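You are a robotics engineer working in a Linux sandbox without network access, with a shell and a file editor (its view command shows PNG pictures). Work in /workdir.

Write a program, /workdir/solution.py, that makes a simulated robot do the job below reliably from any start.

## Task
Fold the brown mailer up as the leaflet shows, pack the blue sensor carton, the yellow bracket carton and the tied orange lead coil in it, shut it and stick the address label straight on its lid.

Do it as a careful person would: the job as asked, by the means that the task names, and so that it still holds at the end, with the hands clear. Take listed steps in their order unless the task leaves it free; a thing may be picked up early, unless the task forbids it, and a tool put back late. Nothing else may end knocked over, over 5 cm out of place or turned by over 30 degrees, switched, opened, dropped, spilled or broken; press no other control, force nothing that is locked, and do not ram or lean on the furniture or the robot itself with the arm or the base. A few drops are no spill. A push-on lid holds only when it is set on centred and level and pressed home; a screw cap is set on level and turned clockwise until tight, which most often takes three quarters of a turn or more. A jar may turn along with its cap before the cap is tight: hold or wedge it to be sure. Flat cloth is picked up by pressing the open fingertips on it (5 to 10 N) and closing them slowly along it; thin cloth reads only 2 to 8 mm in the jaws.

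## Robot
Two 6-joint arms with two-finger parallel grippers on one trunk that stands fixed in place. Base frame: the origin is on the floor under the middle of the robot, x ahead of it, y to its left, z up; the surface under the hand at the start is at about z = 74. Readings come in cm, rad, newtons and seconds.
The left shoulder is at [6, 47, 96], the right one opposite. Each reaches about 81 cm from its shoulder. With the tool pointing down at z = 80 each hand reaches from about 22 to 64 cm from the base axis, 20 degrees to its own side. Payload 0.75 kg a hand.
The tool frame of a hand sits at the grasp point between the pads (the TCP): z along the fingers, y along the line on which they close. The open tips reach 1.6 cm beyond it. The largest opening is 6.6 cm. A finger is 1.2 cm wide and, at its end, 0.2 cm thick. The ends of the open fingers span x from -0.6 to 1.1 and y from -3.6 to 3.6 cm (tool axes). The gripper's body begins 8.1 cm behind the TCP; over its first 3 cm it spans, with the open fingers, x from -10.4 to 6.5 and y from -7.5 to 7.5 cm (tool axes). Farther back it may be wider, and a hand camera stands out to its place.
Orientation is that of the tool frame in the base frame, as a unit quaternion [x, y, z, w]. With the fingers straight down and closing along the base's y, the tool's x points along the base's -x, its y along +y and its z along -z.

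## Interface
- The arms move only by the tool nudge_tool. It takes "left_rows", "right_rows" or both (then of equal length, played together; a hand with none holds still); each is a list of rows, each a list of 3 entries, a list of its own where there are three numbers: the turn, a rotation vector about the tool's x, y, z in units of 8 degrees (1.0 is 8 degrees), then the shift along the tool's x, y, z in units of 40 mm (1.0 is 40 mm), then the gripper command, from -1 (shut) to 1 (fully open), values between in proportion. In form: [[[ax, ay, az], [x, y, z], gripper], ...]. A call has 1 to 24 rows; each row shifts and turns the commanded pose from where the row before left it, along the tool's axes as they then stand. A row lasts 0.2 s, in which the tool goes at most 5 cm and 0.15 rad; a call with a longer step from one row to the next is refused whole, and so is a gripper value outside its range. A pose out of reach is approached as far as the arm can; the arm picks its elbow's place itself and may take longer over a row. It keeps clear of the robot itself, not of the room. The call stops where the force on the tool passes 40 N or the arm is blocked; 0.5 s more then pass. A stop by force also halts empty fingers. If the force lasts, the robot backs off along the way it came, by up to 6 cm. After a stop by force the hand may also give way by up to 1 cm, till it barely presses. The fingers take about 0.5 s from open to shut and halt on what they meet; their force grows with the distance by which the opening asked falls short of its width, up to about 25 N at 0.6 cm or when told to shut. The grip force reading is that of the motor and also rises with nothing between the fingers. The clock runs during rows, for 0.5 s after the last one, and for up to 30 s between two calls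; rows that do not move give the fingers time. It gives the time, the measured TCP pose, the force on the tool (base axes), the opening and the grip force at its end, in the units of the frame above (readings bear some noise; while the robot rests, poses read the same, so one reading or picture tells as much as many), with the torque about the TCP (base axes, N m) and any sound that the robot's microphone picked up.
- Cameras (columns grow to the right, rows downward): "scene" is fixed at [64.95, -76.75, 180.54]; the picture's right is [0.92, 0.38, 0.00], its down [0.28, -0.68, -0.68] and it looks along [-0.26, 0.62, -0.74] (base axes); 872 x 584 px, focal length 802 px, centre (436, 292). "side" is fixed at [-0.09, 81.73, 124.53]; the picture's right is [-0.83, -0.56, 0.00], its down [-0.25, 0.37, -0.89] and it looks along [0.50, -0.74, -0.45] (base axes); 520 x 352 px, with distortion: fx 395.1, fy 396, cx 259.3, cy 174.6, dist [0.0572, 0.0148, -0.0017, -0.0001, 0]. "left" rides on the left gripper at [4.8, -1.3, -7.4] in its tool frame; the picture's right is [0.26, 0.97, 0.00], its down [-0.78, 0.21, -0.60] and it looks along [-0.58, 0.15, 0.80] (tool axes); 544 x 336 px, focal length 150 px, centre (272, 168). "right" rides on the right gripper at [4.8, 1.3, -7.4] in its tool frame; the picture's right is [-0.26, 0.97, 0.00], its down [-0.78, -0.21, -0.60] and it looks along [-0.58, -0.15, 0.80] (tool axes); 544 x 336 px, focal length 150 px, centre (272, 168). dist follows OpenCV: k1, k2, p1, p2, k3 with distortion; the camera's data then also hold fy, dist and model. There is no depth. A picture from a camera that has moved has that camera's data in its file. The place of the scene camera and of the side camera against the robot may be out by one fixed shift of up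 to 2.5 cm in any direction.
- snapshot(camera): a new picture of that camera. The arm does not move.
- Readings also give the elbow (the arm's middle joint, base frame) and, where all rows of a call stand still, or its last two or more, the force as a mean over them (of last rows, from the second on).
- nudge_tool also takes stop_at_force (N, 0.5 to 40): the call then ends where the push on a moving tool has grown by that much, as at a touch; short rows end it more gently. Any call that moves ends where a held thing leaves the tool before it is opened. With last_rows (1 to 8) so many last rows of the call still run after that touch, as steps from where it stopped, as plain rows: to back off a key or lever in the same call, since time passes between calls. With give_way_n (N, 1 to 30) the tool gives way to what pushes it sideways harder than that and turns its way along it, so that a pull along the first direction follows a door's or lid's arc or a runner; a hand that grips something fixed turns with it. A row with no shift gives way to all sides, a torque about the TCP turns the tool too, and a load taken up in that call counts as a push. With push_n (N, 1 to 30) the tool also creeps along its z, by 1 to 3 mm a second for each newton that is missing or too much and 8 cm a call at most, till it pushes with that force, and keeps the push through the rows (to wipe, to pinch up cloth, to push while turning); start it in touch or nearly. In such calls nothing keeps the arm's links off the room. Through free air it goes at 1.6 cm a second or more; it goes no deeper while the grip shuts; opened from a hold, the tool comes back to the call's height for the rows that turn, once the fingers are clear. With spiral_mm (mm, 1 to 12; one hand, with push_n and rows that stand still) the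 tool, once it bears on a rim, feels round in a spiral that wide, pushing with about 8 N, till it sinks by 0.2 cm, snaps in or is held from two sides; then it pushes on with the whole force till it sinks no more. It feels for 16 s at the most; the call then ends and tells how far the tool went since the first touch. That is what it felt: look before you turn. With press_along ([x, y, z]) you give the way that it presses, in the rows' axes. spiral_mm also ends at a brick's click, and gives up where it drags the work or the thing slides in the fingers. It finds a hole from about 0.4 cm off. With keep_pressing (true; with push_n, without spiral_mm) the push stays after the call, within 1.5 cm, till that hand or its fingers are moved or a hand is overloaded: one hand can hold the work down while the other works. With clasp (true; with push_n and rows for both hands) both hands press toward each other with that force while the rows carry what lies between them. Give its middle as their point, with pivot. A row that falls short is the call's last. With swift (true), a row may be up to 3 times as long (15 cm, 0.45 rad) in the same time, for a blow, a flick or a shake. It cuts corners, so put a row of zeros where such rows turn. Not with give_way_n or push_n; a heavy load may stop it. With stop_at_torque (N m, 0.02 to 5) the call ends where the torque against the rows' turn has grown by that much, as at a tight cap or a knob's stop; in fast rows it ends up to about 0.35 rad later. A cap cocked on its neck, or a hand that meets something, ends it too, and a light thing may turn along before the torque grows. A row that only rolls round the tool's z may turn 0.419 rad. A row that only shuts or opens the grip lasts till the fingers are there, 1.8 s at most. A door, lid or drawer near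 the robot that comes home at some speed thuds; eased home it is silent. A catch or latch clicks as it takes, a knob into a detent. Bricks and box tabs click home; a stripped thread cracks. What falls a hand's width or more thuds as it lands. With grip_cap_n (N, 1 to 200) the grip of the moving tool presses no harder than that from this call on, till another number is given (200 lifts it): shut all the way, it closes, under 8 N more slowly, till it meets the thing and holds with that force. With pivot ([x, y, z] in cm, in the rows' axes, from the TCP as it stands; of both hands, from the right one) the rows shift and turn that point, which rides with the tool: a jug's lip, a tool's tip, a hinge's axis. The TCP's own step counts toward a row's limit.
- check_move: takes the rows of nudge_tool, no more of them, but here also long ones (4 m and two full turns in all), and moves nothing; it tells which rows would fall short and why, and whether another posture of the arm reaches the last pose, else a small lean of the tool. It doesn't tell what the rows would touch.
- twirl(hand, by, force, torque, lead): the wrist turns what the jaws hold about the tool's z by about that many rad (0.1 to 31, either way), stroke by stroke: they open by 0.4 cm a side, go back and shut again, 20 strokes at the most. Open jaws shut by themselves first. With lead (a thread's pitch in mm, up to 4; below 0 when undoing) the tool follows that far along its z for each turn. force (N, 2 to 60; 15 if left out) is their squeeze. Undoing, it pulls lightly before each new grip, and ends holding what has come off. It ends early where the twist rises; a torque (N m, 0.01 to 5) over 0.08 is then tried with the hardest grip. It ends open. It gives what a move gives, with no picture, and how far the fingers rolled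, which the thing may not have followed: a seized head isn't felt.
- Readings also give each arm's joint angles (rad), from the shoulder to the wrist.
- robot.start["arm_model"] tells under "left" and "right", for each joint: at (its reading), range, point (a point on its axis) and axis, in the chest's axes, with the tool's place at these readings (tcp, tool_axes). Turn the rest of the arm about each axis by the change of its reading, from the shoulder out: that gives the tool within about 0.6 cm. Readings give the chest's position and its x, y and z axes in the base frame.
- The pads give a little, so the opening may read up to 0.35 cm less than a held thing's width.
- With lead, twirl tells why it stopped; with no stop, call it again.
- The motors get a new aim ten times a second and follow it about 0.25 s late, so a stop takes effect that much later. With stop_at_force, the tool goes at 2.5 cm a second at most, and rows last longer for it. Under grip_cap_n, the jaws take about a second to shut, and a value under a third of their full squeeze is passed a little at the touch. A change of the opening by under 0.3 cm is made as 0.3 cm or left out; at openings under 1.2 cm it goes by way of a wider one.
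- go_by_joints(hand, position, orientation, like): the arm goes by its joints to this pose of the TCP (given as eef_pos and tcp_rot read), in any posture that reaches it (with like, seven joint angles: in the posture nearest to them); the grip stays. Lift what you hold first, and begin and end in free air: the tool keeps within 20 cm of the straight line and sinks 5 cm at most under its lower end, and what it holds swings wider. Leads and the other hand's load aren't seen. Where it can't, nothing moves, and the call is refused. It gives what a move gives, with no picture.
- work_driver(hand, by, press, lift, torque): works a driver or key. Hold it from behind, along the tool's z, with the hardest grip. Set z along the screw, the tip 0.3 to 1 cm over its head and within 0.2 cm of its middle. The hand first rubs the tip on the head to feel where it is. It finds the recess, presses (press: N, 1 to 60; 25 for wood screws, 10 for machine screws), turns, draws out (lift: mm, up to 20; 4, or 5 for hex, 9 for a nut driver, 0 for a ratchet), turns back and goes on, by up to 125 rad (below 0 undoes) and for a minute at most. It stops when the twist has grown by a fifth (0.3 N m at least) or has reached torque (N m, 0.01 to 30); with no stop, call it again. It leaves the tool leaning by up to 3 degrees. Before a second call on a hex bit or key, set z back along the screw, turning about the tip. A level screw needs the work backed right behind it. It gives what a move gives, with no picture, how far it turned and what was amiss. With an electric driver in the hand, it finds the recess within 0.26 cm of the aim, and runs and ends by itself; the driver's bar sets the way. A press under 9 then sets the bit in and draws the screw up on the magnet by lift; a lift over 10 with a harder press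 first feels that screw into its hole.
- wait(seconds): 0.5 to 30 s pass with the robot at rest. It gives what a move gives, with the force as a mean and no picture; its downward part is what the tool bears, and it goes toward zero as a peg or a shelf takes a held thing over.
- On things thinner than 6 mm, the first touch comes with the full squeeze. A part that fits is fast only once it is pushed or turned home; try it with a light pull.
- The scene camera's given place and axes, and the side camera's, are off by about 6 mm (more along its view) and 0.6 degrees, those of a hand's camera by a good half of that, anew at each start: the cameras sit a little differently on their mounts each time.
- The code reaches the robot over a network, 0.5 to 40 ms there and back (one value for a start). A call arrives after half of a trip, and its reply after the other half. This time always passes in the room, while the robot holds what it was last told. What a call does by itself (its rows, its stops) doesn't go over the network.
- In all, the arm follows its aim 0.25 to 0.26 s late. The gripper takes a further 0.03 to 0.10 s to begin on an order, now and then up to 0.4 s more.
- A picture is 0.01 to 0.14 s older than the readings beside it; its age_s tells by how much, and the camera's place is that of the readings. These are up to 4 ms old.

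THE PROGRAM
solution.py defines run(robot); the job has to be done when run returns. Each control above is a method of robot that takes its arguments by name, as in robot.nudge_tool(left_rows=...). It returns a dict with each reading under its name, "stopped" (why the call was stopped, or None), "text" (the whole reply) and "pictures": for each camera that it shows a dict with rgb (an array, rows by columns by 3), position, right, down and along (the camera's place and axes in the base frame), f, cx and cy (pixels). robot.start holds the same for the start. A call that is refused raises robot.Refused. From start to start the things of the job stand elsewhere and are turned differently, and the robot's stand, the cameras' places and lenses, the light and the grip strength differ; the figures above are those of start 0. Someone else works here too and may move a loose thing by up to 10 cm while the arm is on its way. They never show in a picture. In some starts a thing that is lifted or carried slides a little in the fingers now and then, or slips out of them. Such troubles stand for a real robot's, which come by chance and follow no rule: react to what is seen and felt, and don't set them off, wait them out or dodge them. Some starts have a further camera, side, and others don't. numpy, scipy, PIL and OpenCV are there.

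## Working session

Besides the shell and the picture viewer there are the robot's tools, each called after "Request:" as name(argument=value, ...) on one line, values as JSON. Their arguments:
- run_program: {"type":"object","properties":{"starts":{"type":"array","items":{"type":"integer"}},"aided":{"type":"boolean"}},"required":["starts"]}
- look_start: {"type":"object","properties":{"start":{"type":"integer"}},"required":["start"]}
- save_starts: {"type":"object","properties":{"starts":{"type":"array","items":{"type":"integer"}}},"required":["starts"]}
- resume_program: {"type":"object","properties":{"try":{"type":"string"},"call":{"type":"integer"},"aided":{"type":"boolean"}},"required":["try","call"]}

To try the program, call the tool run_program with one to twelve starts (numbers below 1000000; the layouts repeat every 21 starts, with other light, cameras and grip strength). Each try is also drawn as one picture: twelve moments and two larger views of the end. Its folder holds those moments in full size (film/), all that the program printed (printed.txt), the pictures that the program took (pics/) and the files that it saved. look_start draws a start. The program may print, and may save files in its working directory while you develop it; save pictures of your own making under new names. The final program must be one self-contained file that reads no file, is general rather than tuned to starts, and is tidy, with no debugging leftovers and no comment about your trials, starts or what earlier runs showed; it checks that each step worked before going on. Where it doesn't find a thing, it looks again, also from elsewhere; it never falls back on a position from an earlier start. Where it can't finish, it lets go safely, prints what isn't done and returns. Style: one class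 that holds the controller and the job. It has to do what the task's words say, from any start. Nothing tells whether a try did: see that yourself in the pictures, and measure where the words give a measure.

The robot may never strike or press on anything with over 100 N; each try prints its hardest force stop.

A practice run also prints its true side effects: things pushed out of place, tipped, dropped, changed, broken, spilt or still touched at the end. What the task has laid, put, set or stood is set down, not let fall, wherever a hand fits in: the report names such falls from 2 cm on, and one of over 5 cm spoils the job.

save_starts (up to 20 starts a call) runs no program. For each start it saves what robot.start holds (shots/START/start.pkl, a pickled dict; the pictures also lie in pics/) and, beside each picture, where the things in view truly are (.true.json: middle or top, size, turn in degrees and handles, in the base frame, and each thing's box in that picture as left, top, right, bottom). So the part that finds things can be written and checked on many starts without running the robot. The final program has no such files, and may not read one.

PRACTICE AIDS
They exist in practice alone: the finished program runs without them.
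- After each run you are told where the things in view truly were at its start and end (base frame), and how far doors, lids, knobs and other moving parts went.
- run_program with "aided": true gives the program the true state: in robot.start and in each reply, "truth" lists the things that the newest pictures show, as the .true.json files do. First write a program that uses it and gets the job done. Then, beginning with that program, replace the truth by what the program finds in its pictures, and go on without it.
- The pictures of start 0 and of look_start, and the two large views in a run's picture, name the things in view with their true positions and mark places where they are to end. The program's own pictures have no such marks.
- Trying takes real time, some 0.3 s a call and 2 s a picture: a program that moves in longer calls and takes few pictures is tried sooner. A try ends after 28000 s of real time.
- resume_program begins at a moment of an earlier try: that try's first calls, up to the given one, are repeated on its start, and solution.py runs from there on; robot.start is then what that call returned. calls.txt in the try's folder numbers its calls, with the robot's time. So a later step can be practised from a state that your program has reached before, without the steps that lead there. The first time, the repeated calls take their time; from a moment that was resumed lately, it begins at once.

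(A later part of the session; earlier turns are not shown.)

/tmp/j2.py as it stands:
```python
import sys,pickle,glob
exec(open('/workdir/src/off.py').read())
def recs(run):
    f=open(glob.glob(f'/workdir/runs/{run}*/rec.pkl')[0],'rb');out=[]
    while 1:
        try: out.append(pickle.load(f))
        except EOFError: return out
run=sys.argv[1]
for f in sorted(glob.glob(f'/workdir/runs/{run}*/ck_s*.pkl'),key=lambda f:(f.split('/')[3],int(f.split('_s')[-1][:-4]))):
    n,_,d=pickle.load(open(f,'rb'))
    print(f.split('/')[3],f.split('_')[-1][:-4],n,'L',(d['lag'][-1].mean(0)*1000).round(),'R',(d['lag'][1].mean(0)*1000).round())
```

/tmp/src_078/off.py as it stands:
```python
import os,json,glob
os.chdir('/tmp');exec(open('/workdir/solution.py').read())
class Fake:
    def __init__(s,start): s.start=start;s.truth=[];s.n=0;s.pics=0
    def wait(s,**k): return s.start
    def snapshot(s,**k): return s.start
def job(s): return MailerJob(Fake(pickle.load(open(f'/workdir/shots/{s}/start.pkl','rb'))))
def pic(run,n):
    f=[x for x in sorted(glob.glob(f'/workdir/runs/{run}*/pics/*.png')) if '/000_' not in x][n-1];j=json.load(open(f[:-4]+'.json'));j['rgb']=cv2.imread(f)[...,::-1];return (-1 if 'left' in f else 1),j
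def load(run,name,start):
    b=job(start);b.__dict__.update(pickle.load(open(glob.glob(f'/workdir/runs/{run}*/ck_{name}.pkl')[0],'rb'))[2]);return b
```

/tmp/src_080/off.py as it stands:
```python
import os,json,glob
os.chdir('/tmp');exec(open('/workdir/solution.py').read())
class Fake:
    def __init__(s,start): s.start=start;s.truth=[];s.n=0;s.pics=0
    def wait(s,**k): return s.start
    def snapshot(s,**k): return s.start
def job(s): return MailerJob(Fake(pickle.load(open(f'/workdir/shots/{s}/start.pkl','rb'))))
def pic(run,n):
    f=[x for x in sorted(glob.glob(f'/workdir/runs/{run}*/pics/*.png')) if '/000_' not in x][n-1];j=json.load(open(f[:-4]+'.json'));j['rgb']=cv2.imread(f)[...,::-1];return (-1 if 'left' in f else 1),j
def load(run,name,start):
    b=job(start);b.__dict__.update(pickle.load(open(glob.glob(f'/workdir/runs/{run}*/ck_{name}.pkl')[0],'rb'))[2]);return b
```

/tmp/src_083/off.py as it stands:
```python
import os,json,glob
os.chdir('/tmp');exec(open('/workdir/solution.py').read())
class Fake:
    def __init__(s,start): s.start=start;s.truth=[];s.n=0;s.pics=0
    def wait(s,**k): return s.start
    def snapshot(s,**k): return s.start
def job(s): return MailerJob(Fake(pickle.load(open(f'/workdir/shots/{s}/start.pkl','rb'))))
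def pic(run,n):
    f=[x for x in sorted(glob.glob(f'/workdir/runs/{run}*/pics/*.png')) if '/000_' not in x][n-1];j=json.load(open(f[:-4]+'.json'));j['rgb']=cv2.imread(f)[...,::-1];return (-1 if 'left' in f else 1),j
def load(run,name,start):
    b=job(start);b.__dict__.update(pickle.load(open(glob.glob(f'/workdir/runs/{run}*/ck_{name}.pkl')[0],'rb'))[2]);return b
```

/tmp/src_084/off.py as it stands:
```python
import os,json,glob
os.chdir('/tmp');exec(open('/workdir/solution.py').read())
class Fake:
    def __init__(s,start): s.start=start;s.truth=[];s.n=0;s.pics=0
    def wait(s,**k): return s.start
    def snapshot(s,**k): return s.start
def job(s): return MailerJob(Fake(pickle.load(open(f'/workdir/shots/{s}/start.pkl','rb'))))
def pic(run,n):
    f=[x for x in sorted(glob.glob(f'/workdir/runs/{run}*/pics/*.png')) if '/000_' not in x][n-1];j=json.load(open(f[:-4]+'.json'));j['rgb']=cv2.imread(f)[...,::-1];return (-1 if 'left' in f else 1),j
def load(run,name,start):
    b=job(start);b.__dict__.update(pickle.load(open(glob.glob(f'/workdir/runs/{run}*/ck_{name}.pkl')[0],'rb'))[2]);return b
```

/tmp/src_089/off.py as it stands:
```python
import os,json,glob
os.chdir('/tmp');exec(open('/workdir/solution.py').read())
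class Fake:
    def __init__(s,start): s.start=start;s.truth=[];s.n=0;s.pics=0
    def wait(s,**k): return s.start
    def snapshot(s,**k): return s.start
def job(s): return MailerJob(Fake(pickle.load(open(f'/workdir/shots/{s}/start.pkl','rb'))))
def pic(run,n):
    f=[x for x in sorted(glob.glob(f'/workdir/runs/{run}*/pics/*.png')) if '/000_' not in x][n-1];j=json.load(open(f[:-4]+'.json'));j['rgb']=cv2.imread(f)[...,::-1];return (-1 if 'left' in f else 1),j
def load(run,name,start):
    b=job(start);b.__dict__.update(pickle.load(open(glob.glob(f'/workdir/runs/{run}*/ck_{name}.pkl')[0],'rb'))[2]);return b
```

Request:
run_program(starts=[82,78,66,33,34,45,21,51], aided=true)

```text
start 82: the program ran to its end; ended at 870 s after 489 calls; force stops 0; side effects: none; picture: runs/090_start82/film.png
truly, at the start (base frame, cm): brown mailer middle [42.2, -5.2, 74.1], turned 49.0 degrees; blue sensor carton middle [68.8, 41.1, 74.9], turned 21.0 degrees; brown mailer inside top [41.9, -4.9, 74.3], turned 49.0 degrees; yellow bracket carton middle [67.5, 26.2, 74.9], turned -79.0 degrees; tied orange lead coil middle [46.2, 22.8, 74.8], turned -129.0 degrees; address label middle [42.8, -34.0, 81.5], turned -102.0 degrees; brown mailer left outer wall middle [34.2, -14.4, 74.1], turned to -0.0 degrees (shut 90.0, open 0.0); brown mailer left back ear middle [28.3, -8.3, 74.1], turned to 0.0 degrees (shut 90.0, open 0.0); brown mailer left wall top middle [32.1, -16.9, 74.1], turned to 0.0 degrees (shut 90.0, open 0.0); brown mailer back wall middle [35.8, 0.4, 74.1], turned to -0.0 degrees (shut 90.0, open 0.0); brown mailer left inner wall middle [30.0, -19.3, 74.1], turned to 0.0 degrees (shut 90.0, open 0.0); brown mailer left front ear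 middle [41.1, -19.4, 74.1], turned to -0.0 degrees (shut 90.0, open 0.0); brown mailer left lid wing middle [22.6, -1.8, 74.1], turned to 0.0 degrees (shut 90.0, open 0.0); brown mailer front wall middle [48.7, -10.8, 74.1], turned to 0.0 degrees (shut 90.0, open 0.0); brown mailer lid middle [29.4, 5.9, 74.1], turned to -0.0 degrees (shut 90.0, open 0.0); brown mailer right back ear middle [43.4, 9.0, 74.1], turned to 0.0 degrees (shut 90.0, open 0.0)
truly, at the end (base frame, cm): brown mailer middle [41.0, 4.3, 74.1], turned -87.0 degrees; blue sensor carton middle [41.3, 9.9, 75.2], turned 3.0 degrees; brown mailer inside top [41.4, 4.3, 74.3], turned -87.0 degrees; yellow bracket carton middle [42.8, 5.0, 75.2], turned 5.0 degrees; tied orange lead coil middle [40.1, -0.9, 75.1], turned -57.0 degrees; address label middle [41.8, 2.0, 79.9], turned -88.0 degrees; brown mailer left wall top middle [40.5, 13.3, 80.0], turned to 80.7 degrees (shut 90.0, open 0.0); brown mailer left front ear middle [37.3, 13.1, 76.9], turned to 89.5 degrees (shut 90.0, open 0.0); brown mailer left outer wall middle [40.5, 13.6, 77.1], turned to 89.6 degrees (shut 90.0, open 0.0); brown mailer left lid wing middle [40.6, 12.5, 77.6], turned to 88.9 degrees (shut 90.0, open 0.0); brown mailer left inner wall middle [40.5, 12.9, 77.2], turned to 98.5 degrees (shut 90.0, open 0.0); brown mailer right wall top middle [41.5, -4.7, 79.9], turned to 92.5 degrees (shut 90.0, open 0.0); brown mailer left back ear middle [43.6, 13.5, 76.9], turned to 89.5 degrees (shut 90.0, open 0.0); brown mailer right front ear middle [38.4, -4.9, 76.9], turned to 89.5 degrees (shut 90.0, open 0.0); label feeder middle [47.0, -34.9, 77.7], turned -102.0 degrees; brown mailer right outer wall middle [41.6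, -5.0, 77.1], turned to 89.5 degrees (shut 90.0, open 0.0)
truly, parts that move: brown mailer left outer wall turns from 90 (shut) to 0 (open) degrees: -0 at the start, -0.2 to 90.4 on the way, 89.6 at the end; brown mailer left back ear turns from 90 (shut) to 0 (open) degrees: 0 at the start, -72.9 to 150.1 on the way, 89.5 at the end; brown mailer left wall top turns from 90 (shut) to 0 (open) degrees: 0 at the start, -0.5 to 98.1 on the way, 80.7 at the end; brown mailer back wall turns from 90 (shut) to 0 (open) degrees: -0 at the start, -0.1 to 161.4 on the way, 91 at the end; brown mailer left inner wall turns from 90 (shut) to 0 (open) degrees: 0 at the start, 0 to 111.2 on the way, 98.5 at the end; brown mailer left front ear turns from 90 (shut) to 0 (open) degrees: -0 at the start, -37 to 149.4 on the way, 89.5 at the end; brown mailer left lid wing turns from 90 (shut) to 0 (open) degrees: 0 at the start, -0.1 to 92.5 on the way, 88.9 at the end; brown mailer front wall turns from 90 (shut) to 0 (open) degrees: 0 at the start, 0 to 147.9 on the way, 89.4 at the end

start 78: the program ran to its end; ended at 834 s after 510 calls; force stops 0; side effects: none; picture: runs/090_start78/film.png
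truly, at the start (base frame, cm): brown mailer middle [31.0, 4.3, 74.1], turned -69.0 degrees; blue sensor carton middle [32.7, 34.2, 74.9], turned -121.0 degrees; brown mailer inside top [31.4, 4.5, 74.3], turned -69.0 degrees; yellow bracket carton middle [51.8, 28.0, 74.9], turned 145.0 degrees; tied orange lead coil middle [43.7, 48.5, 74.8], turned 16.0 degrees; address label middle [33.6, -33.0, 81.5], turned -97.0 degrees; brown mailer right outer wall middle [35.4, -7.1, 74.1], turned to -0.0 degrees (shut 90.0, open 0.0); brown mailer right wall top middle [36.6, -10.1, 74.1], turned to 0.0 degrees (shut 90.0, open 0.0); brown mailer right back ear middle [43.0, -3.3, 74.1], turned to 0.0 degrees (shut 90.0, open 0.0); brown mailer right inner wall middle [37.8, -13.0, 74.1], turned to 0.0 degrees (shut 90.0, open 0.0); brown mailer right front ear middle [27.3, -9.4, 74.1], turned to -0.0 degrees (shut 90.0, open 0.0); brown mailer back wall middle [39.0, 7.5, 74.1], turned to -0.0 degrees (shut 90.0, open 0.0); brown mailer front wall middle [23.0, 1.2, 74.1], turned to 0.0 degrees (shut 90.0, open 0.0); brown mailer right lid wing middle [50.6, 0.9, 74.1], turned to 0.0 degrees (shut 90.0, open 0.0); brown mailer lid middle [46.8, 10.5, 74.1], turned to -0.0 degrees (shut 90.0, open 0.0); brown mailer left lid wing middle [43.1, 20.2, 74.1], turned to 0.0 degrees (shut 90.0, open 0.0)
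truly, at the end (base frame, cm): brown mailer middle [52.6, 4.4, 74.1], turned -115.0 degrees; blue sensor carton middle [55.5, 10.2, 75.2], turned -25.0 degrees; brown mailer inside top [53.0, 4.2, 74.3], turned -115.0 degrees; yellow bracket carton middle [54.5, 4.5, 75.2], turned 157.0 degrees; tied orange lead coil middle [49.6, -0.4, 75.1], turned -49.0 degrees; address label middle [33.6, -33.0, 81.5], turned -97.0 degrees; brown mailer right lid wing middle [48.8, -3.0, 80.6], turned to 88.2 degrees (shut 90.0, open 0.0); brown mailer right wall top middle [48.9, -3.8, 80.0], turned to 87.8 degrees (shut 90.0, open 0.0); brown mailer left lid wing middle [55.7, 12.0, 80.6], turned to 88.2 degrees (shut 90.0, open 0.0); brown mailer left wall top middle [56.4, 12.5, 80.0], turned to 80.5 degrees (shut 90.0, open 0.0); brown mailer right outer wall middle [48.7, -4.1, 77.1], turned to 89.5 degrees (shut 90.0, open 0.0); brown mailer right inner wall middle [49.0, -3.5, 77.1], turned to 91.5 degrees (shut 90.0, open 0.0); brown mailer left front ear middle [53.6, 13.9, 76.9], turned to 89.5 degrees (shut 90.0, open 0.0); brown mailer left outer wall middle [56.6, 12.8, 77.1], turned to 89.6 degrees (shut 90.0, open 0.0); brown mailer left inner wall middle [56.3, 12.2, 77.2], turned to 98.7 degrees (shut 90.0, open 0.0); brown mailer right back ear middle [51.7, -5.1, 76.9], turned to 89.5 degrees (shut 90.0, open 0.0)
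truly, parts that move: brown mailer right outer wall turns from 90 (shut) to 0 (open) degrees: -0 at the start, -5.5 to 90.3 on the way, 89.5 at the end; brown mailer right wall top turns from 90 (shut) to 0 (open) degrees: 0 at the start, -0.3 to 99 on the way, 87.8 at the end; brown mailer right back ear turns from 90 (shut) to 0 (open) degrees: 0 at the start, -71.7 to 148 on the way, 89.5 at the end; brown mailer right inner wall turns from 90 (shut) to 0 (open) degrees: 0 at the start, 0 to 107 on the way, 91.5 at the end; brown mailer right front ear turns from 90 (shut) to 0 (open) degrees: -0 at the start, -30.9 to 148.1 on the way, 89.5 at the end; brown mailer back wall turns from 90 (shut) to 0 (open) degrees: -0 at the start, -0 to 160.2 on the way, 91.3 at the end; brown mailer front wall turns from 90 (shut) to 0 (open) degrees: 0 at the start, 0 to 149.1 on the way, 90.2 at the end; brown mailer right lid wing turns from 90 (shut) to 0 (open) degrees: 0 at the start, 0 to 99 on the way, 88.2 at the end

start 66: the program ran to its end; ended at 763 s after 439 calls; force stops 1, the hardest at 40 N; side effects: none; picture: runs/090_start66/film.png
truly, at the start (base frame, cm): brown mailer middle [41.2, -1.1, 74.1], turned 37.0 degrees; blue sensor carton middle [43.8, 39.7, 74.9], turned -19.0 degrees; brown mailer inside top [40.9, -0.8, 74.3], turned 37.0 degrees; yellow bracket carton middle [26.4, 31.4, 74.9], turned -159.0 degrees; tied orange lead coil middle [45.8, 26.0, 74.8], turned -19.0 degrees; address label middle [34.9, -35.6, 81.5], turned -73.0 degrees; brown mailer right lid wing middle [39.3, 18.8, 74.1], turned to 0.0 degrees (shut 90.0, open 0.0); brown mailer left outer wall middle [31.3, -8.4, 74.1], turned to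 -0.0 degrees (shut 90.0, open 0.0); brown mailer left wall top middle [28.7, -10.3, 74.1], turned to 0.0 degrees (shut 90.0, open 0.0); brown mailer left front ear middle [37.0, -14.7, 74.1], turned to -0.0 degrees (shut 90.0, open 0.0); brown mailer left inner wall middle [26.2, -12.2, 74.1], turned to 0.0 degrees (shut 90.0, open 0.0); brown mailer left back ear middle [26.9, -1.2, 74.1], turned to 0.0 degrees (shut 90.0, open 0.0); brown mailer front wall middle [46.2, -7.9, 74.1], turned to 0.0 degrees (shut 90.0, open 0.0); brown mailer back wall middle [36.0, 5.8, 74.1], turned to -0.0 degrees (shut 90.0, open 0.0); brown mailer tuck flap middle [26.3, 19.0, 74.1], turned to -0.0 degrees (shut 90.0, open 0.0); brown mailer right back ear middle [45.4, 12.5, 74.1], turned to 0.0 degrees (shut 90.0, open 0.0)
truly, at the end (base frame, cm): brown mailer middle [44.3, 3.1, 74.1], turned -90.0 degrees; blue sensor carton middle [43.8, 48.7, 74.9], turned 72.0 degrees; brown mailer inside top [44.7, 3.1, 74.3], turned -90.0 degrees; yellow bracket carton middle [33.2, 48.3, 74.9], turned 73.0 degrees; tied orange lead coil middle [53.8, 48.5, 74.8], turned 117.0 degrees; address label middle [34.9, -35.6, 81.5], turned -73.0 degrees; brown mailer left wall top middle [44.3, 16.0, 79.1], turned to 32.5 degrees (shut 90.0, open 0.0); brown mailer right lid wing middle [52.1, -7.3, 85.3], turned to 0.2 degrees (shut 90.0, open 0.0); brown mailer left lid wing middle [52.2, 13.4, 85.3], turned to 1.0 degrees (shut 90.0, open 0.0); brown mailer left inner wall middle [44.3, 13.4, 80.5], turned to 73.1 degrees (shut 90.0, open 0.0); brown mailer right inner wall middle [44.2, -15.6, 74.3], turned to 0.8 degrees (shut 90.0, open 0.0); brown mailer right wall top middle [44.2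, -12.4, 74.2], turned to 0.8 degrees (shut 90.0, open 0.0); brown mailer right front ear middle [40.9, -5.8, 77.0], turned to 91.8 degrees (shut 90.0, open 0.0); brown mailer right back ear middle [48.0, -6.2, 77.4], turned to 83.1 degrees (shut 90.0, open 0.0); brown mailer right outer wall middle [44.2, -9.2, 74.2], turned to 0.6 degrees (shut 90.0, open 0.0); brown mailer left outer wall middle [44.3, 14.2, 76.5], turned to 52.3 degrees (shut 90.0, open 0.0)
truly, parts that move: brown mailer right lid wing turns from 90 (shut) to 0 (open) degrees: 0 at the start, 0 to 0.3 on the way, 0.2 at the end; brown mailer left outer wall turns from 90 (shut) to 0 (open) degrees: -0 at the start, -0.9 to 91.2 on the way, 52.3 at the end; brown mailer left wall top turns from 90 (shut) to 0 (open) degrees: 0 at the start, -0.9 to 61 on the way, 32.5 at the end; brown mailer left front ear turns from 90 (shut) to 0 (open) degrees: -0 at the start, -39.8 to 165.1 on the way, 91.7 at the end; brown mailer left inner wall turns from 90 (shut) to 0 (open) degrees: 0 at the start, 0 to 124.2 on the way, 73.1 at the end; brown mailer left back ear turns from 90 (shut) to 0 (open) degrees: 0 at the start, -68.8 to 138.3 on the way, 79.5 at the end; brown mailer front wall turns from 90 (shut) to 0 (open) degrees: 0 at the start, 0 to 91.6 on the way, 86.9 at the end; brown mailer back wall turns from 90 (shut) to 0 (open) degrees: -0 at the start, -0 to 140.6 on the way, 78.6 at the end

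start 33: the program ran to its end; ended at 855 s after 472 calls; force stops 0; side effects: none; picture: runs/090_start33/film.png
truly, at the start (base frame, cm): brown mailer middle [39.0, -11.4, 74.1], turned -95.0 degrees; blue sensor carton middle [34.3, 25.0, 74.9], turned -61.0 degrees; brown mailer inside top [39.4, -11.4, 74.3], turned -95.0 degrees; yellow bracket carton middle [45.3, 24.0, 74.9], turned -11.0 degrees; tied orange lead coil middle [59.4, 20.6, 74.8], turned -65.0 degrees; address label middle [50.2, -33.3, 81.5], turned -85.0 degrees; brown mailer right front ear middle [29.6, -22.1, 74.1], turned to -0.0 degrees (shut 90.0, open 0.0); brown mailer front wall middle [30.5, -10.7, 74.1], turned to 0.0 degrees (shut 90.0, open 0.0); brown mailer left inner wall middle [40.5, 7.2, 74.1], turned to 0.0 degrees (shut 90.0, open 0.0); brown mailer right outer wall middle [37.9, -23.6, 74.1], turned to -0.0 degrees (shut 90.0, open 0.0); brown mailer left wall top middle [40.3, 4.0, 74.1], turned to 0.0 degrees (shut 90.0, open 0.0); brown mailer left front ear middle [31.5, 0.7, 74.1], turned to -0.0 degrees (shut 90.0, open 0.0); brown mailer right wall top middle [37.7, -26.8, 74.1], turned to 0.0 degrees (shut 90.0, open 0.0); brown mailer left outer wall middle [40.0, 0.8, 74.1], turned to -0.0 degrees (shut 90.0, open 0.0); brown mailer right inner wall middle [37.4, -30.0, 74.1], turned to 0.0 degrees (shut 90.0, open 0.0); brown mailer right back ear middle [46.4, -23.6, 74.1], turned to 0.0 degrees (shut 90.0, open 0.0)
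truly, at the end (base frame, cm): brown mailer middle [39.4, 3.5, 74.1], turned -90.0 degrees; blue sensor carton middle [40.2, 9.0, 75.2], turned 1.0 degrees; brown mailer inside top [39.8, 3.5, 74.3], turned -90.0 degrees; yellow bracket carton middle [41.6, 4.4, 75.2], turned -2.0 degrees; tied orange lead coil middle [38.1, -1.2, 75.1], turned 14.0 degrees; address label middle [39.7, 1.2, 79.9], turned -92.0 degrees; brown mailer left wall top middle [39.4, 12.5, 80.0], turned to 80.9 degrees (shut 90.0, open 0.0); brown mailer right wall top middle [39.3, -5.5, 79.9], turned to 92.9 degrees (shut 90.0, open 0.0); brown mailer left front ear middle [36.2, 12.5, 76.9], turned to 89.5 degrees (shut 90.0, open 0.0); brown mailer left outer wall middle [39.4, 12.9, 77.1], turned to 89.6 degrees (shut 90.0, open 0.0); brown mailer right front ear middle [36.2, -5.5, 76.9], turned to 89.5 degrees (shut 90.0, open 0.0); brown mailer right outer wall middle [39.3, -5.8, 77.1], turned to 89.5 degrees (shut 90.0, open 0.0); brown mailer left lid wing middle [39.4, 11.8, 77.6], turned to 88.9 degrees (shut 90.0, open 0.0); brown mailer left inner wall middle [39.4, 12.2, 77.2], turned to 98.3 degrees (shut 90.0, open 0.0); brown mailer right lid wing middle [39.4, -4.7, 77.6], turned to 88.9 degrees (shut 90.0, open 0.0); brown mailer right inner wall middle [39.3, -5.1, 77.1], turned to 86.4 degrees (shut 90.0, open 0.0)
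truly, parts that move: brown mailer right front ear turns from 90 (shut) to 0 (open) degrees: -0 at the start, -35.7 to 153.2 on the way, 89.5 at the end; brown mailer front wall turns from 90 (shut) to 0 (open) degrees: 0 at the start, 0 to 150.2 on the way, 89.4 at the end; brown mailer left inner wall turns from 90 (shut) to 0 (open) degrees: 0 at the start, 0 to 111.2 on the way, 98.3 at the end; brown mailer right outer wall turns from 90 (shut) to 0 (open) degrees: -0 at the start, -9.6 to 90.4 on the way, 89.5 at the end; brown mailer left wall top turns from 90 (shut) to 0 (open) degrees: 0 at the start, -0.4 to 98.8 on the way, 80.9 at the end; brown mailer left front ear turns from 90 (shut) to 0 (open) degrees: -0 at the start, -47 to 156.8 on the way, 89.5 at the end; brown mailer right wall top turns from 90 (shut) to 0 (open) degrees: 0 at the start, -0.2 to 99.4 on the way, 92.9 at the end; brown mailer left outer wall turns from 90 (shut) to 0 (open) degrees: -0 at the start, -0.1 to 90.4 on the way, 89.6 at the end

start 34: the program ran to its end; ended at 831 s after 456 calls; force stops 0; side effects: none; picture: runs/090_start34/film.png
truly, at the start (base frame, cm): brown mailer middle [26.3, -4.8, 74.1], turned -75.0 degrees; blue sensor carton middle [44.5, 23.3, 74.9], turned -173.0 degrees; brown mailer inside top [26.7, -4.7, 74.3], turned -75.0 degrees; yellow bracket carton middle [34.9, 33.4, 74.9], turned 19.0 degrees; tied orange lead coil middle [61.4, 31.2, 74.8], turned 3.0 degrees; address label middle [40.5, -38.4, 81.5], turned -60.0 degrees; brown mailer back wall middle [34.6, -2.6, 74.1], turned to -0.0 degrees (shut 90.0, open 0.0); brown mailer front wall middle [18.1, -7.0, 74.1], turned to 0.0 degrees (shut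 90.0, open 0.0); brown mailer right outer wall middle [29.4, -16.6, 74.1], turned to -0.0 degrees (shut 90.0, open 0.0); brown mailer left lid wing middle [40.1, 9.6, 74.1], turned to 0.0 degrees (shut 90.0, open 0.0); brown mailer left outer wall middle [23.2, 7.1, 74.1], turned to -0.0 degrees (shut 90.0, open 0.0); brown mailer right back ear middle [37.4, -13.7, 74.1], turned to 0.0 degrees (shut 90.0, open 0.0); brown mailer left back ear middle [31.5, 8.5, 74.1], turned to 0.0 degrees (shut 90.0, open 0.0); brown mailer right front ear middle [21.1, -18.0, 74.1], turned to -0.0 degrees (shut 90.0, open 0.0); brown mailer right wall top middle [30.3, -19.8, 74.1], turned to 0.0 degrees (shut 90.0, open 0.0); brown mailer lid middle [42.7, -0.4, 74.1], turned to -0.0 degrees (shut 90.0, open 0.0)
truly, at the end (base frame, cm): brown mailer middle [41.7, 2.8, 74.1], turned -88.0 degrees; blue sensor carton middle [42.1, 8.4, 75.2], turned -178.0 degrees; brown mailer inside top [42.1, 2.8, 74.3], turned -88.0 degrees; yellow bracket carton middle [43.2, 3.7, 75.2], turned -178.0 degrees; tied orange lead coil middle [40.4, -2.2, 75.1], turned 64.0 degrees; address label middle [42.1, 0.8, 79.9], turned -89.0 degrees; brown mailer left wall top middle [41.3, 11.8, 80.0], turned to 80.7 degrees (shut 90.0, open 0.0); brown mailer right wall top middle [42.1, -6.2, 79.9], turned to 93.3 degrees (shut 90.0, open 0.0); brown mailer right front ear middle [38.9, -6.4, 76.9], turned to 89.5 degrees (shut 90.0, open 0.0); brown mailer left front ear middle [38.1, 11.6, 76.9], turned to 89.5 degrees (shut 90.0, open 0.0); label feeder middle [44.2, -36.2, 77.7], turned -60.0 degrees; brown mailer left outer wall middle [41.3, 12.1, 77.1], turned to 89.6 degrees (shut 90.0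, open 0.0); brown mailer right outer wall middle [42.1, -6.6, 77.1], turned to 89.5 degrees (shut 90.0, open 0.0); brown mailer left inner wall middle [41.3, 11.4, 77.2], turned to 98.5 degrees (shut 90.0, open 0.0); brown mailer left lid wing middle [41.4, 11.0, 77.6], turned to 88.9 degrees (shut 90.0, open 0.0); brown mailer right lid wing middle [42.1, -5.5, 77.6], turned to 88.9 degrees (shut 90.0, open 0.0)
truly, parts that move: brown mailer back wall turns from 90 (shut) to 0 (open) degrees: -0 at the start, -0 to 160.9 on the way, 91 at the end; brown mailer front wall turns from 90 (shut) to 0 (open) degrees: 0 at the start, 0 to 148.2 on the way, 89.3 at the end; brown mailer right outer wall turns from 90 (shut) to 0 (open) degrees: -0 at the start, -4.3 to 90.4 on the way, 89.5 at the end; brown mailer left lid wing turns from 90 (shut) to 0 (open) degrees: 0 at the start, 0 to 93 on the way, 88.9 at the end; brown mailer left outer wall turns from 90 (shut) to 0 (open) degrees: -0 at the start, -0.4 to 90.4 on the way, 89.6 at the end; brown mailer right back ear turns from 90 (shut) to 0 (open) degrees: 0 at the start, -73.9 to 146.6 on the way, 89.5 at the end; brown mailer left back ear turns from 90 (shut) to 0 (open) degrees: 0 at the start, -72.6 to 147.9 on the way, 89.5 at the end; brown mailer right front ear turns from 90 (shut) to 0 (open) degrees: -0 at the start, -27.8 to 148 on the way, 89.5 at the end

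start 45: the program ran to its end; ended at 882 s after 500 calls; force stops 0; side effects: none; picture: runs/090_start45/film.png
truly, at the start (base frame, cm): brown mailer middle [41.2, -1.1, 74.1], turned 37.0 degrees; blue sensor carton middle [43.8, 39.7, 74.9], turned -19.0 degrees; brown mailer inside top [40.9, -0.8, 74.3], turned 37.0 degrees; yellow bracket carton middle [26.4, 31.4, 74.9], turned -159.0 degrees; tied orange lead coil middle [45.8, 26.0, 74.8], turned -19.0 degrees; address label middle [34.9, -35.6, 81.5], turned -73.0 degrees; brown mailer right lid wing middle [39.3, 18.8, 74.1], turned to 0.0 degrees (shut 90.0, open 0.0); brown mailer right back ear middle [45.4, 12.5, 74.1], turned to 0.0 degrees (shut 90.0, open 0.0); brown mailer left wall top middle [28.7, -10.3, 74.1], turned to 0.0 degrees (shut 90.0, open 0.0); brown mailer left outer wall middle [31.3, -8.4, 74.1], turned to -0.0 degrees (shut 90.0, open 0.0); brown mailer left inner wall middle [26.2, -12.2, 74.1], turned to 0.0 degrees (shut 90.0, open 0.0); brown mailer left back ear middle [26.9, -1.2, 74.1], turned to 0.0 degrees (shut 90.0, open 0.0); brown mailer tuck flap middle [26.3, 19.0, 74.1], turned to -0.0 degrees (shut 90.0, open 0.0); brown mailer left front ear middle [37.0, -14.7, 74.1], turned to -0.0 degrees (shut 90.0, open 0.0); brown mailer lid middle [31.1, 12.5, 74.1], turned to -0.0 degrees (shut 90.0, open 0.0); brown mailer right inner wall middle [56.1, 10.1, 74.1], turned to 0.0 degrees (shut 90.0, open 0.0)
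truly, at the end (base frame, cm): brown mailer middle [40.1, 3.8, 74.1], turned -91.0 degrees; blue sensor carton middle [40.9, 9.1, 75.2], turned -1.0 degrees; brown mailer inside top [40.5, 3.8, 74.3], turned -91.0 degrees; yellow bracket carton middle [42.0, 4.6, 75.2], turned -3.0 degrees; tied orange lead coil middle [38.5, -1.2, 75.1], turned 50.0 degrees; address label middle [40.4, 1.4, 79.9], turned -93.0 degrees; label feeder middle [39.1, -34.3, 77.7], turned -73.0 degrees; brown mailer left wall top middle [40.3, 12.8, 80.0], turned to 80.7 degrees (shut 90.0, open 0.0); brown mailer right wall top middle [39.8, -5.2, 79.9], turned to 92.8 degrees (shut 90.0, open 0.0); brown mailer left front ear middle [37.1, 12.9, 76.9], turned to 89.5 degrees (shut 90.0, open 0.0); brown mailer left outer wall middle [40.3, 13.2, 77.1], turned to 89.6 degrees (shut 90.0, open 0.0); brown mailer left inner wall middle [40.3, 12.4, 77.2], turned to 98.5 degrees (shut 90.0, open 0.0); brown mailer left lid wing middle [40.3, 12.0, 77.6], turned to 88.9 degrees (shut 90.0, open 0.0); brown mailer right front ear middle [36.7, -5.1, 76.9], turned to 89.5 degrees (shut 90.0, open 0.0); brown mailer right outer wall middle [39.8, -5.5, 77.1], turned to 89.5 degrees (shut 90.0, open 0.0); brown mailer right lid wing middle [39.9, -4.4, 77.6], turned to 88.9 degrees (shut 90.0, open 0.0)
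truly, parts that move: brown mailer right lid wing turns from 90 (shut) to 0 (open) degrees: 0 at the start, 0 to 92.1 on the way, 88.9 at the end; brown mailer right back ear turns from 90 (shut) to 0 (open) degrees: 0 at the start, -74.9 to 148.4 on the way, 89.5 at the end; brown mailer left wall top turns from 90 (shut) to 0 (open) degrees: 0 at the start, -0.3 to 99.2 on the way, 80.7 at the end; brown mailer left outer wall turns from 90 (shut) to 0 (open) degrees: -0 at the start, -0.6 to 90.4 on the way, 89.6 at the end; brown mailer left inner wall turns from 90 (shut) to 0 (open) degrees: 0 at the start, 0 to 110.8 on the way, 98.5 at the end; brown mailer left back ear turns from 90 (shut) to 0 (open) degrees: 0 at the start, -72.7 to 148.9 on the way, 89.5 at the end; brown mailer tuck flap turns from 90 (shut) to 0 (open) degrees: -0 at the start, -0 to 111.8 on the way, 88 at the end; brown mailer left front ear turns from 90 (shut) to 0 (open) degrees: -0 at the start, -44.8 to 151.4 on the way, 89.5 at the end

start 21: the program ran to its end; ended at 887 s after 501 calls; force stops 0; side effects: none; picture: runs/090_start21/film.png
truly, at the start (base frame, cm): brown mailer middle [39.3, -3.3, 74.1], turned 66.0 degrees; blue sensor carton middle [28.4, 40.9, 74.9], turned 141.0 degrees; brown mailer inside top [38.9, -3.1, 74.3], turned 66.0 degrees; yellow bracket carton middle [53.1, 37.7, 74.9], turned 143.0 degrees; tied orange lead coil middle [55.0, 24.0, 74.8], turned -75.0 degrees; address label middle [43.2, -31.8, 81.5], turned -99.0 degrees; brown mailer back wall middle [31.5, 0.2, 74.1], turned to -0.0 degrees (shut 90.0, open 0.0); brown mailer left back ear middle [26.9, -10.3, 74.1], turned to 0.0 degrees (shut 90.0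, open 0.0); brown mailer lid middle [23.8, 3.6, 74.1], turned to -0.0 degrees (shut 90.0, open 0.0); brown mailer left lid wing middle [19.5, -5.8, 74.1], turned to 0.0 degrees (shut 90.0, open 0.0); brown mailer left outer wall middle [34.3, -14.5, 74.1], turned to -0.0 degrees (shut 90.0, open 0.0); brown mailer left wall top middle [33.0, -17.4, 74.1], turned to 0.0 degrees (shut 90.0, open 0.0); brown mailer right lid wing middle [27.9, 13.1, 74.1], turned to 0.0 degrees (shut 90.0, open 0.0); brown mailer tuck flap middle [16.5, 6.9, 74.1], turned to -0.0 degrees (shut 90.0, open 0.0); brown mailer right back ear middle [36.3, 10.6, 74.1], turned to 0.0 degrees (shut 90.0, open 0.0); brown mailer left inner wall middle [31.7, -20.3, 74.1], turned to 0.0 degrees (shut 90.0, open 0.0)
truly, at the end (base frame, cm): brown mailer middle [40.7, 4.1, 74.1], turned -89.0 degrees; blue sensor carton middle [41.4, 9.5, 75.2], turned 2.0 degrees; brown mailer inside top [41.1, 4.1, 74.3], turned -89.0 degrees; yellow bracket carton middle [42.3, 4.8, 75.2], turned -180.0 degrees; tied orange lead coil middle [39.6, -0.7, 75.1], turned 20.0 degrees; address label middle [41.1, 1.9, 79.9], turned -91.0 degrees; brown mailer left wall top middle [40.5, 13.1, 80.0], turned to 81.2 degrees (shut 90.0, open 0.0); brown mailer right wall top middle [41.0, -4.9, 79.9], turned to 92.4 degrees (shut 90.0, open 0.0); brown mailer left front ear middle [37.3, 13.0, 76.9], turned to 89.5 degrees (shut 90.0, open 0.0); brown mailer left outer wall middle [40.5, 13.4, 77.1], turned to 89.6 degrees (shut 90.0, open 0.0); brown mailer left lid wing middle [40.6, 12.3, 77.6], turned to 88.9 degrees (shut 90.0, open 0.0); brown mailer left inner wall middle [40.5, 12.7, 77.2], turned to 98.0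 degrees (shut 90.0, open 0.0); label feeder middle [47.4, -32.4, 77.7], turned -99.0 degrees; brown mailer right front ear middle [37.8, -5.0, 76.9], turned to 89.5 degrees (shut 90.0, open 0.0); brown mailer left back ear middle [43.6, 13.2, 76.9], turned to 89.5 degrees (shut 90.0, open 0.0); brown mailer right outer wall middle [41.0, -5.3, 77.1], turned to 89.5 degrees (shut 90.0, open 0.0)
truly, parts that move: brown mailer back wall turns from 90 (shut) to 0 (open) degrees: -0 at the start, -0.2 to 161.3 on the way, 90.9 at the end; brown mailer left back ear turns from 90 (shut) to 0 (open) degrees: 0 at the start, -73 to 145 on the way, 89.5 at the end; brown mailer lid turns from 90 (shut) to 0 (open) degrees: -0 at the start, -1.2 to 91.5 on the way, 91.5 at the end; brown mailer left lid wing turns from 90 (shut) to 0 (open) degrees: 0 at the start, 0 to 93.7 on the way, 88.9 at the end; brown mailer left outer wall turns from 90 (shut) to 0 (open) degrees: -0 at the start, -0.4 to 90.4 on the way, 89.6 at the end; brown mailer left wall top turns from 90 (shut) to 0 (open) degrees: 0 at the start, -0.5 to 98.8 on the way, 81.2 at the end; brown mailer right lid wing turns from 90 (shut) to 0 (open) degrees: 0 at the start, -0.1 to 92.9 on the way, 88.9 at the end; brown mailer tuck flap turns from 90 (shut) to 0 (open) degrees: -0 at the start, -0 to 110.9 on the way, 88 at the end

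start 51: the program ran to its end; ended at 883 s after 486 calls; force stops 0; side effects: none; picture: runs/090_start51/film.png
truly, at the start (base frame, cm): brown mailer middle [32.3, -4.0, 74.1], turned -114.0 degrees; blue sensor carton middle [31.6, 21.5, 74.9], turned -28.0 degrees; brown mailer inside top [32.6, -4.2, 74.3], turned -114.0 degrees; yellow bracket carton middle [51.6, 22.8, 74.9], turned 116.0 degrees; tied orange lead coil middle [28.8, 35.4, 74.8], turned -8.0 degrees; address label middle [42.0, -32.5, 81.5], turned -91.0 degrees; brown mailer front wall middle [24.5, -0.6, 74.1], turned to 0.0 degrees (shut 90.0, open 0.0); brown mailer right front ear middle [19.9, -11.1, 74.1], turned to -0.0 degrees (shut 90.0, open 0.0); brown mailer right outer wall middle [27.3, -15.2, 74.1], turned to -0.0 degrees (shut 90.0, open 0.0); brown mailer back wall middle [40.1, -7.5, 74.1], turned to -0.0 degrees (shut 90.0, open 0.0); brown mailer right wall top middle [26.0, -18.2, 74.1], turned to 0.0 degrees (shut 90.0, open 0.0); brown mailer left front ear middle [29.2, 9.9, 74.1], turned to -0.0 degrees (shut 90.0, open 0.0); brown mailer left inner wall middle [39.8, 13.1, 74.1], turned to 0.0 degrees (shut 90.0, open 0.0); brown mailer left wall top middle [38.5, 10.2, 74.1], turned to 0.0 degrees (shut 90.0, open 0.0); brown mailer right back ear middle [35.4, -17.9, 74.1], turned to 0.0 degrees (shut 90.0, open 0.0); brown mailer left outer wall middle [37.2, 7.2, 74.1], turned to -0.0 degrees (shut 90.0, open 0.0)
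truly, at the end (base frame, cm): brown mailer middle [39.2, 3.1, 74.1], turned -89.0 degrees; blue sensor carton middle [39.9, 8.8, 75.2], turned 179.0 degrees; brown mailer inside top [39.6, 3.1, 74.3], turned -89.0 degrees; yellow bracket carton middle [41.1, 3.9, 75.2], turned -179.0 degrees; tied orange lead coil middle [38.1, -1.9, 75.1], turned 143.0 degrees; address label middle [39.3, 1.0, 79.9], turned -91.0 degrees; brown mailer left wall top middle [39.1, 12.1, 80.0], turned to 80.9 degrees (shut 90.0, open 0.0); brown mailer right wall top middle [39.3, -5.9, 79.9], turned to 93.7 degrees (shut 90.0, open 0.0); brown mailer left front ear middle [36.0, 12.1, 76.9], turned to 89.5 degrees (shut 90.0, open 0.0); brown mailer left outer wall middle [39.1, 12.4, 77.1], turned to 89.6 degrees (shut 90.0, open 0.0); brown mailer left lid wing middle [39.2, 11.3, 77.6], turned to 88.9 degrees (shut 90.0, open 0.0); brown mailer left inner wall middle [39.2, 11.7, 77.2], turned to 98.3 degrees (shut 90.0, open 0.0); label feeder middle [46.3, -32.6, 77.7], turned -91.0 degrees; brown mailer right front ear middle [36.1, -6.0, 76.9], turned to 89.5 degrees (shut 90.0, open 0.0); brown mailer right outer wall middle [39.3, -6.3, 77.1], turned to 89.5 degrees (shut 90.0, open 0.0); brown mailer left back ear middle [42.3, 12.1, 76.9], turned to 89.5 degrees (shut 90.0, open 0.0)
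truly, parts that move: brown mailer front wall turns from 90 (shut) to 0 (open) degrees: 0 at the start, -0.2 to 89.5 on the way, 89.3 at the end; brown mailer right front ear turns from 90 (shut) to 0 (open) degrees: -0 at the start, -30.3 to 150.3 on the way, 89.5 at the end; brown mailer right outer wall turns from 90 (shut) to 0 (open) degrees: -0 at the start, -4.8 to 90.5 on the way, 89.5 at the end; brown mailer back wall turns from 90 (shut) to 0 (open) degrees: -0 at the start, -0 to 160.7 on the way, 90.9 at the end; brown mailer right wall top turns from 90 (shut) to 0 (open) degrees: 0 at the start, -0.3 to 98.2 on the way, 93.7 at the end; brown mailer left front ear turns from 90 (shut) to 0 (open) degrees: -0 at the start, -44.5 to 150.7 on the way, 89.5 at the end; brown mailer left inner wall turns from 90 (shut) to 0 (open) degrees: 0 at the start, 0 to 110.8 on the way, 98.3 at the end; brown mailer left wall top turns from 90 (shut) to 0 (open) degrees: 0 at the start, -0.4 to 98.7 on the way, 80.9 at the end
```

```bash
cd /workdir; ./S 090; python3 /tmp/j2.py 090 | grep -E " s(3|7|11) "; for r in runs/090*; do echo $r; sed -n '/## 11/,/## 12/p' $r/log.txt | grep -A1 -E "formed l|wedge l" | grep -v "^--" | cut -c1-110 | head -4; done
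```

```text
== 090_start21 ## 12 stick the label on | DONE end t=887 calls 501  BAD=0 stops=0
== 090_start33 ## 12 stick the label on | DONE end t=855 calls 472  BAD=0 stops=0
== 090_start34 ## 12 stick the label on | DONE end t=830 calls 456  BAD=0 stops=0
== 090_start45 ## 12 stick the label on | DONE end t=882 calls 500  BAD=0 stops=0
== 090_start51 ## 12 stick the label on | DONE end t=883 calls 486  BAD=0 stops=0
== 090_start66 ## 7 lock the left wall | end t=763 calls 439  BAD=0 stops=3
EXC 1775:experiment 1670:<lambda> 1579:lock_side raise RuntimeError(f'the {NAME[hand]} wall did not lock') RuntimeError: the left wall did not lock
== 090_start78 ## 11 shut the lid | end t=834 calls 510  BAD=0 stops=1
EXC 1775:experiment 1640:shut raise RuntimeError('the lid is not shut') RuntimeError: the lid is not shut
== 090_start82 ## 12 stick the label on | DONE end t=870 calls 489  BAD=0 stops=1
090_start21 s3 126 L [ 4. -2.  5. -4. -3.  7.] R [ 2. -2.  2.  5.  1. -2.]
090_start21 s7 257 L [ 0. -3.  1. -2.  2.  6.] R [-2. -1. -7. -4.  5.  5.]
090_start21 s11 417 L [-4. -1. -1.  5.  1. -4.] R [-2. -4. -0. -1.  3.  7.]
090_start33 s3 118 L [-1.  3. -3. -4. -3.  2.] R [-0. -0. -5.  4.  3. -4.]
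090_start33 s7 250 L [ 1. -2. -1.  1. -2. -1.] R [ 0.  2. -5.  3.  2. -6.]
090_start33 s11 390 L [ 2.  0. -4.  1. -1. -2.] R [-0.  1. -5.  1.  1. -1.]
090_start34 s3 98 L [ 2. -1. -5. -2.  3.  1.] R [ 0. -1.  0.  5.  2. -5.]
090_start34 s7 225 L [ 4. -2. -5.  5.  6. -6.] R [ -4.   4.   1.   5.  -0. -10.]
090_start34 s11 370 L [  5.   4. -11.  -3.  11.   5.] R [-5.  5. -4.  2.  3. -7.]
090_start45 s3 141 L [-2. -7.  3.  1.  0. -2.] R [-2.  1. -4.  1.  6. -3.]
090_start45 s7 274 L [-2. -6.  7. -0. -1. -2.] R [ 1.  6. -9. -1.  6.  5.]
090_start45 s11 417 L [ -5. -11.  20.   5. -11.  -4.] R [-3.  1. -4.  0.  4.  5.]
090_start51 s3 122 L [-1.  2. -3. -0. -0. -2.] R [ 2.  1. -1.  4. -0. -4.]
090_start51 s7 250 L [-8. -0. -1.  1. -8. -9.] R [ 2.  5. -3.  2. -1. -1.]
090_start51 s11 402 L [-4. -4. -1.  1.  7. -5.] R [ 5.  5. -1. -2. -6.  3.]
090_start66 s3 138 L [ -1.  28. -30.   1.  12.  -9.] R [  7.  -2.  -8. -11.   8.  12.]
090_start66 s7 325 L [ -6.  34. -52.   6.  10. -25.] R [  6.  -2.  -5. -11.   7.   8.]
090_start78 s3 85 L [ 2.  0. -4. -4.  2. -2.] R [ 1. -4.  1.  0. -0.  6.]
090_start78 s7 216 L [-1.  0. -6. -1.  4. -3.] R [-1. -4.  3. -4. -1.  6.]
090_start78 s11 373 L [ 1.  1. -4. -3.  1. -3.] R [-1. -8.  7.  1. -0.  3.]
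090_start82 s3 120 L [ 2. -3. -5. -1.  8. -2.] R [ 1. -2. -1.  1.  4.  2.]
090_start82 s7 253 L [ 1. -4. -6.  1.  8. -1.] R [-2. -6. -1. -2.  7.  6.]
090_start82 s11 407 L [ 2. 13.  6.  1. -0. -5.] R [-2.  1.  6.  1.  1.  2.]
runs/090_start21
  437 t=756 formed l tip [-0.6 -4.2  9.8] err [ 0.4 -0.8  0.2] F [-2. -3.  5.] gap 3.96 1.6
 #438 pic87 formed TRUE [40.6, 4.1] -87.0  lid=52 tuck=104 wingL=88 wingR=91
  439 t=758 wedge l tip [-0.4 -4.5  6.2] err [ 0.5 -0.6  0.3] F [ 1. -1.  3.] gap 3.76 2.2
 #440 pic88  TRUE [40.6, 4.1] -87.0  lid=69 tuck=111 wingL=88 wingR=91
runs/090_start33
  410 t=723 formed l tip [-0.9 -4.1  9.5] err [ 0.1 -0.6  0.1] F [-1. -3.  6.] gap 3.95 1.3
 #411 pic84 formed TRUE [40.1, 3.3] -89.0  lid=52 tuck=106 wingL=88 wingR=89
  412 t=726 wedge l tip [-0.7 -4.5  6. ] err [ 0.3 -0.5  0.2] F [-0. -3.  4.] gap 3.81 2.5
 #413 pic85  TRUE [40.1, 3.3] -90.0  lid=70 tuck=110 wingL=88 wingR=88
runs/090_start34
  390 t=692 formed l tip [-0.6 -4.1  9.2] err [ 0.4 -0.7  0.1] F [-0. -3.  5.] gap 3.77 1.5
 #391 pic82 formed TRUE [41.4, 3.1] -87.0  lid=54 tuck=109 wingL=88 wingR=92
  392 t=695 wedge l tip [-0.5 -4.5  5.9] err [ 0.5 -0.5  0.1] F [ 2. -3.  4.] gap 3.77 1.4
 #393 pic83  TRUE [41.4, 3.1] -87.0  lid=71 tuck=112 wingL=88 wingR=92
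runs/090_start45
  436 t=751 formed l tip [-0.6 -3.8 10.3] err [ 0.4 -0.7  0.3] F [4. 1. 2.] gap 3.98 1.3
 #437 pic88 formed TRUE [40.0, 3.6] -91.0  lid=48 tuck=108 wingL=88 wingR=91
  438 t=754 wedge l tip [-0.5 -4.7  6.1] err [ 0.5 -0.7  0.3] F [ 1. -2.  4.] gap 3.75 2.6
 #439 pic89  TRUE [40.1, 3.6] -91.0  lid=69 tuck=112 wingL=88 wingR=91
runs/090_start51
  422 t=748 formed l tip [-0.7 -4.4  9.5] err [ 0.3 -0.9  0.2] F [ 1. -2.  4.] gap 3.98 1.0
 #423 pic88 formed TRUE [39.6, 2.7] -89.0  lid=51 tuck=106 wingL=88 wingR=90
  424 t=752 wedge l tip [-0.6 -4.6  6.3] err [ 0.4 -0.6  0.4] F [ 0. -3.  5.] gap 3.83 3.9
 #425 pic89  TRUE [39.6, 2.7] -89.0  lid=68 tuck=114 wingL=88 wingR=90
runs/090_start66
runs/090_start78
  393 t=702 formed l tip [-0.6 -4.4  9.1] err [ 0.5 -1.  -0.2] F [-2. -4.  0.] gap 3.74 1.4
 #394 pic84 formed TRUE [40.1, 3.3] -90.0  lid=56 tuck=99 wingL=88 wingR=88
  395 t=706 wedge l tip [ 0.1 -4.3  7.2] err [ 1.  -0.3  1.3] F [-0. -3.  5.] gap 3.88 2.7
 #396 pic85  TRUE [40.9, 3.1] -94.0  lid=65 tuck=96 wingL=88 wingR=88
runs/090_start82
  427 t=739 formed l tip [-0.8 -4.2  9. ] err [ 0.2 -0.7 -0.1] F [-1. -3.  4.] gap 3.94 1.3
 #428 pic87 formed TRUE [41.1, 3.7] -86.0  lid=54 tuck=108 wingL=88 wingR=92
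  429 t=742 wedge l tip [-0.7 -4.6  5.7] err [ 0.3 -0.6 -0.1] F [-0. -3.  3.] gap 3.92 0.7
 #430 pic88  TRUE [41.1, 3.7] -86.0  lid=71 tuck=111 wingL=88 wingR=93
```

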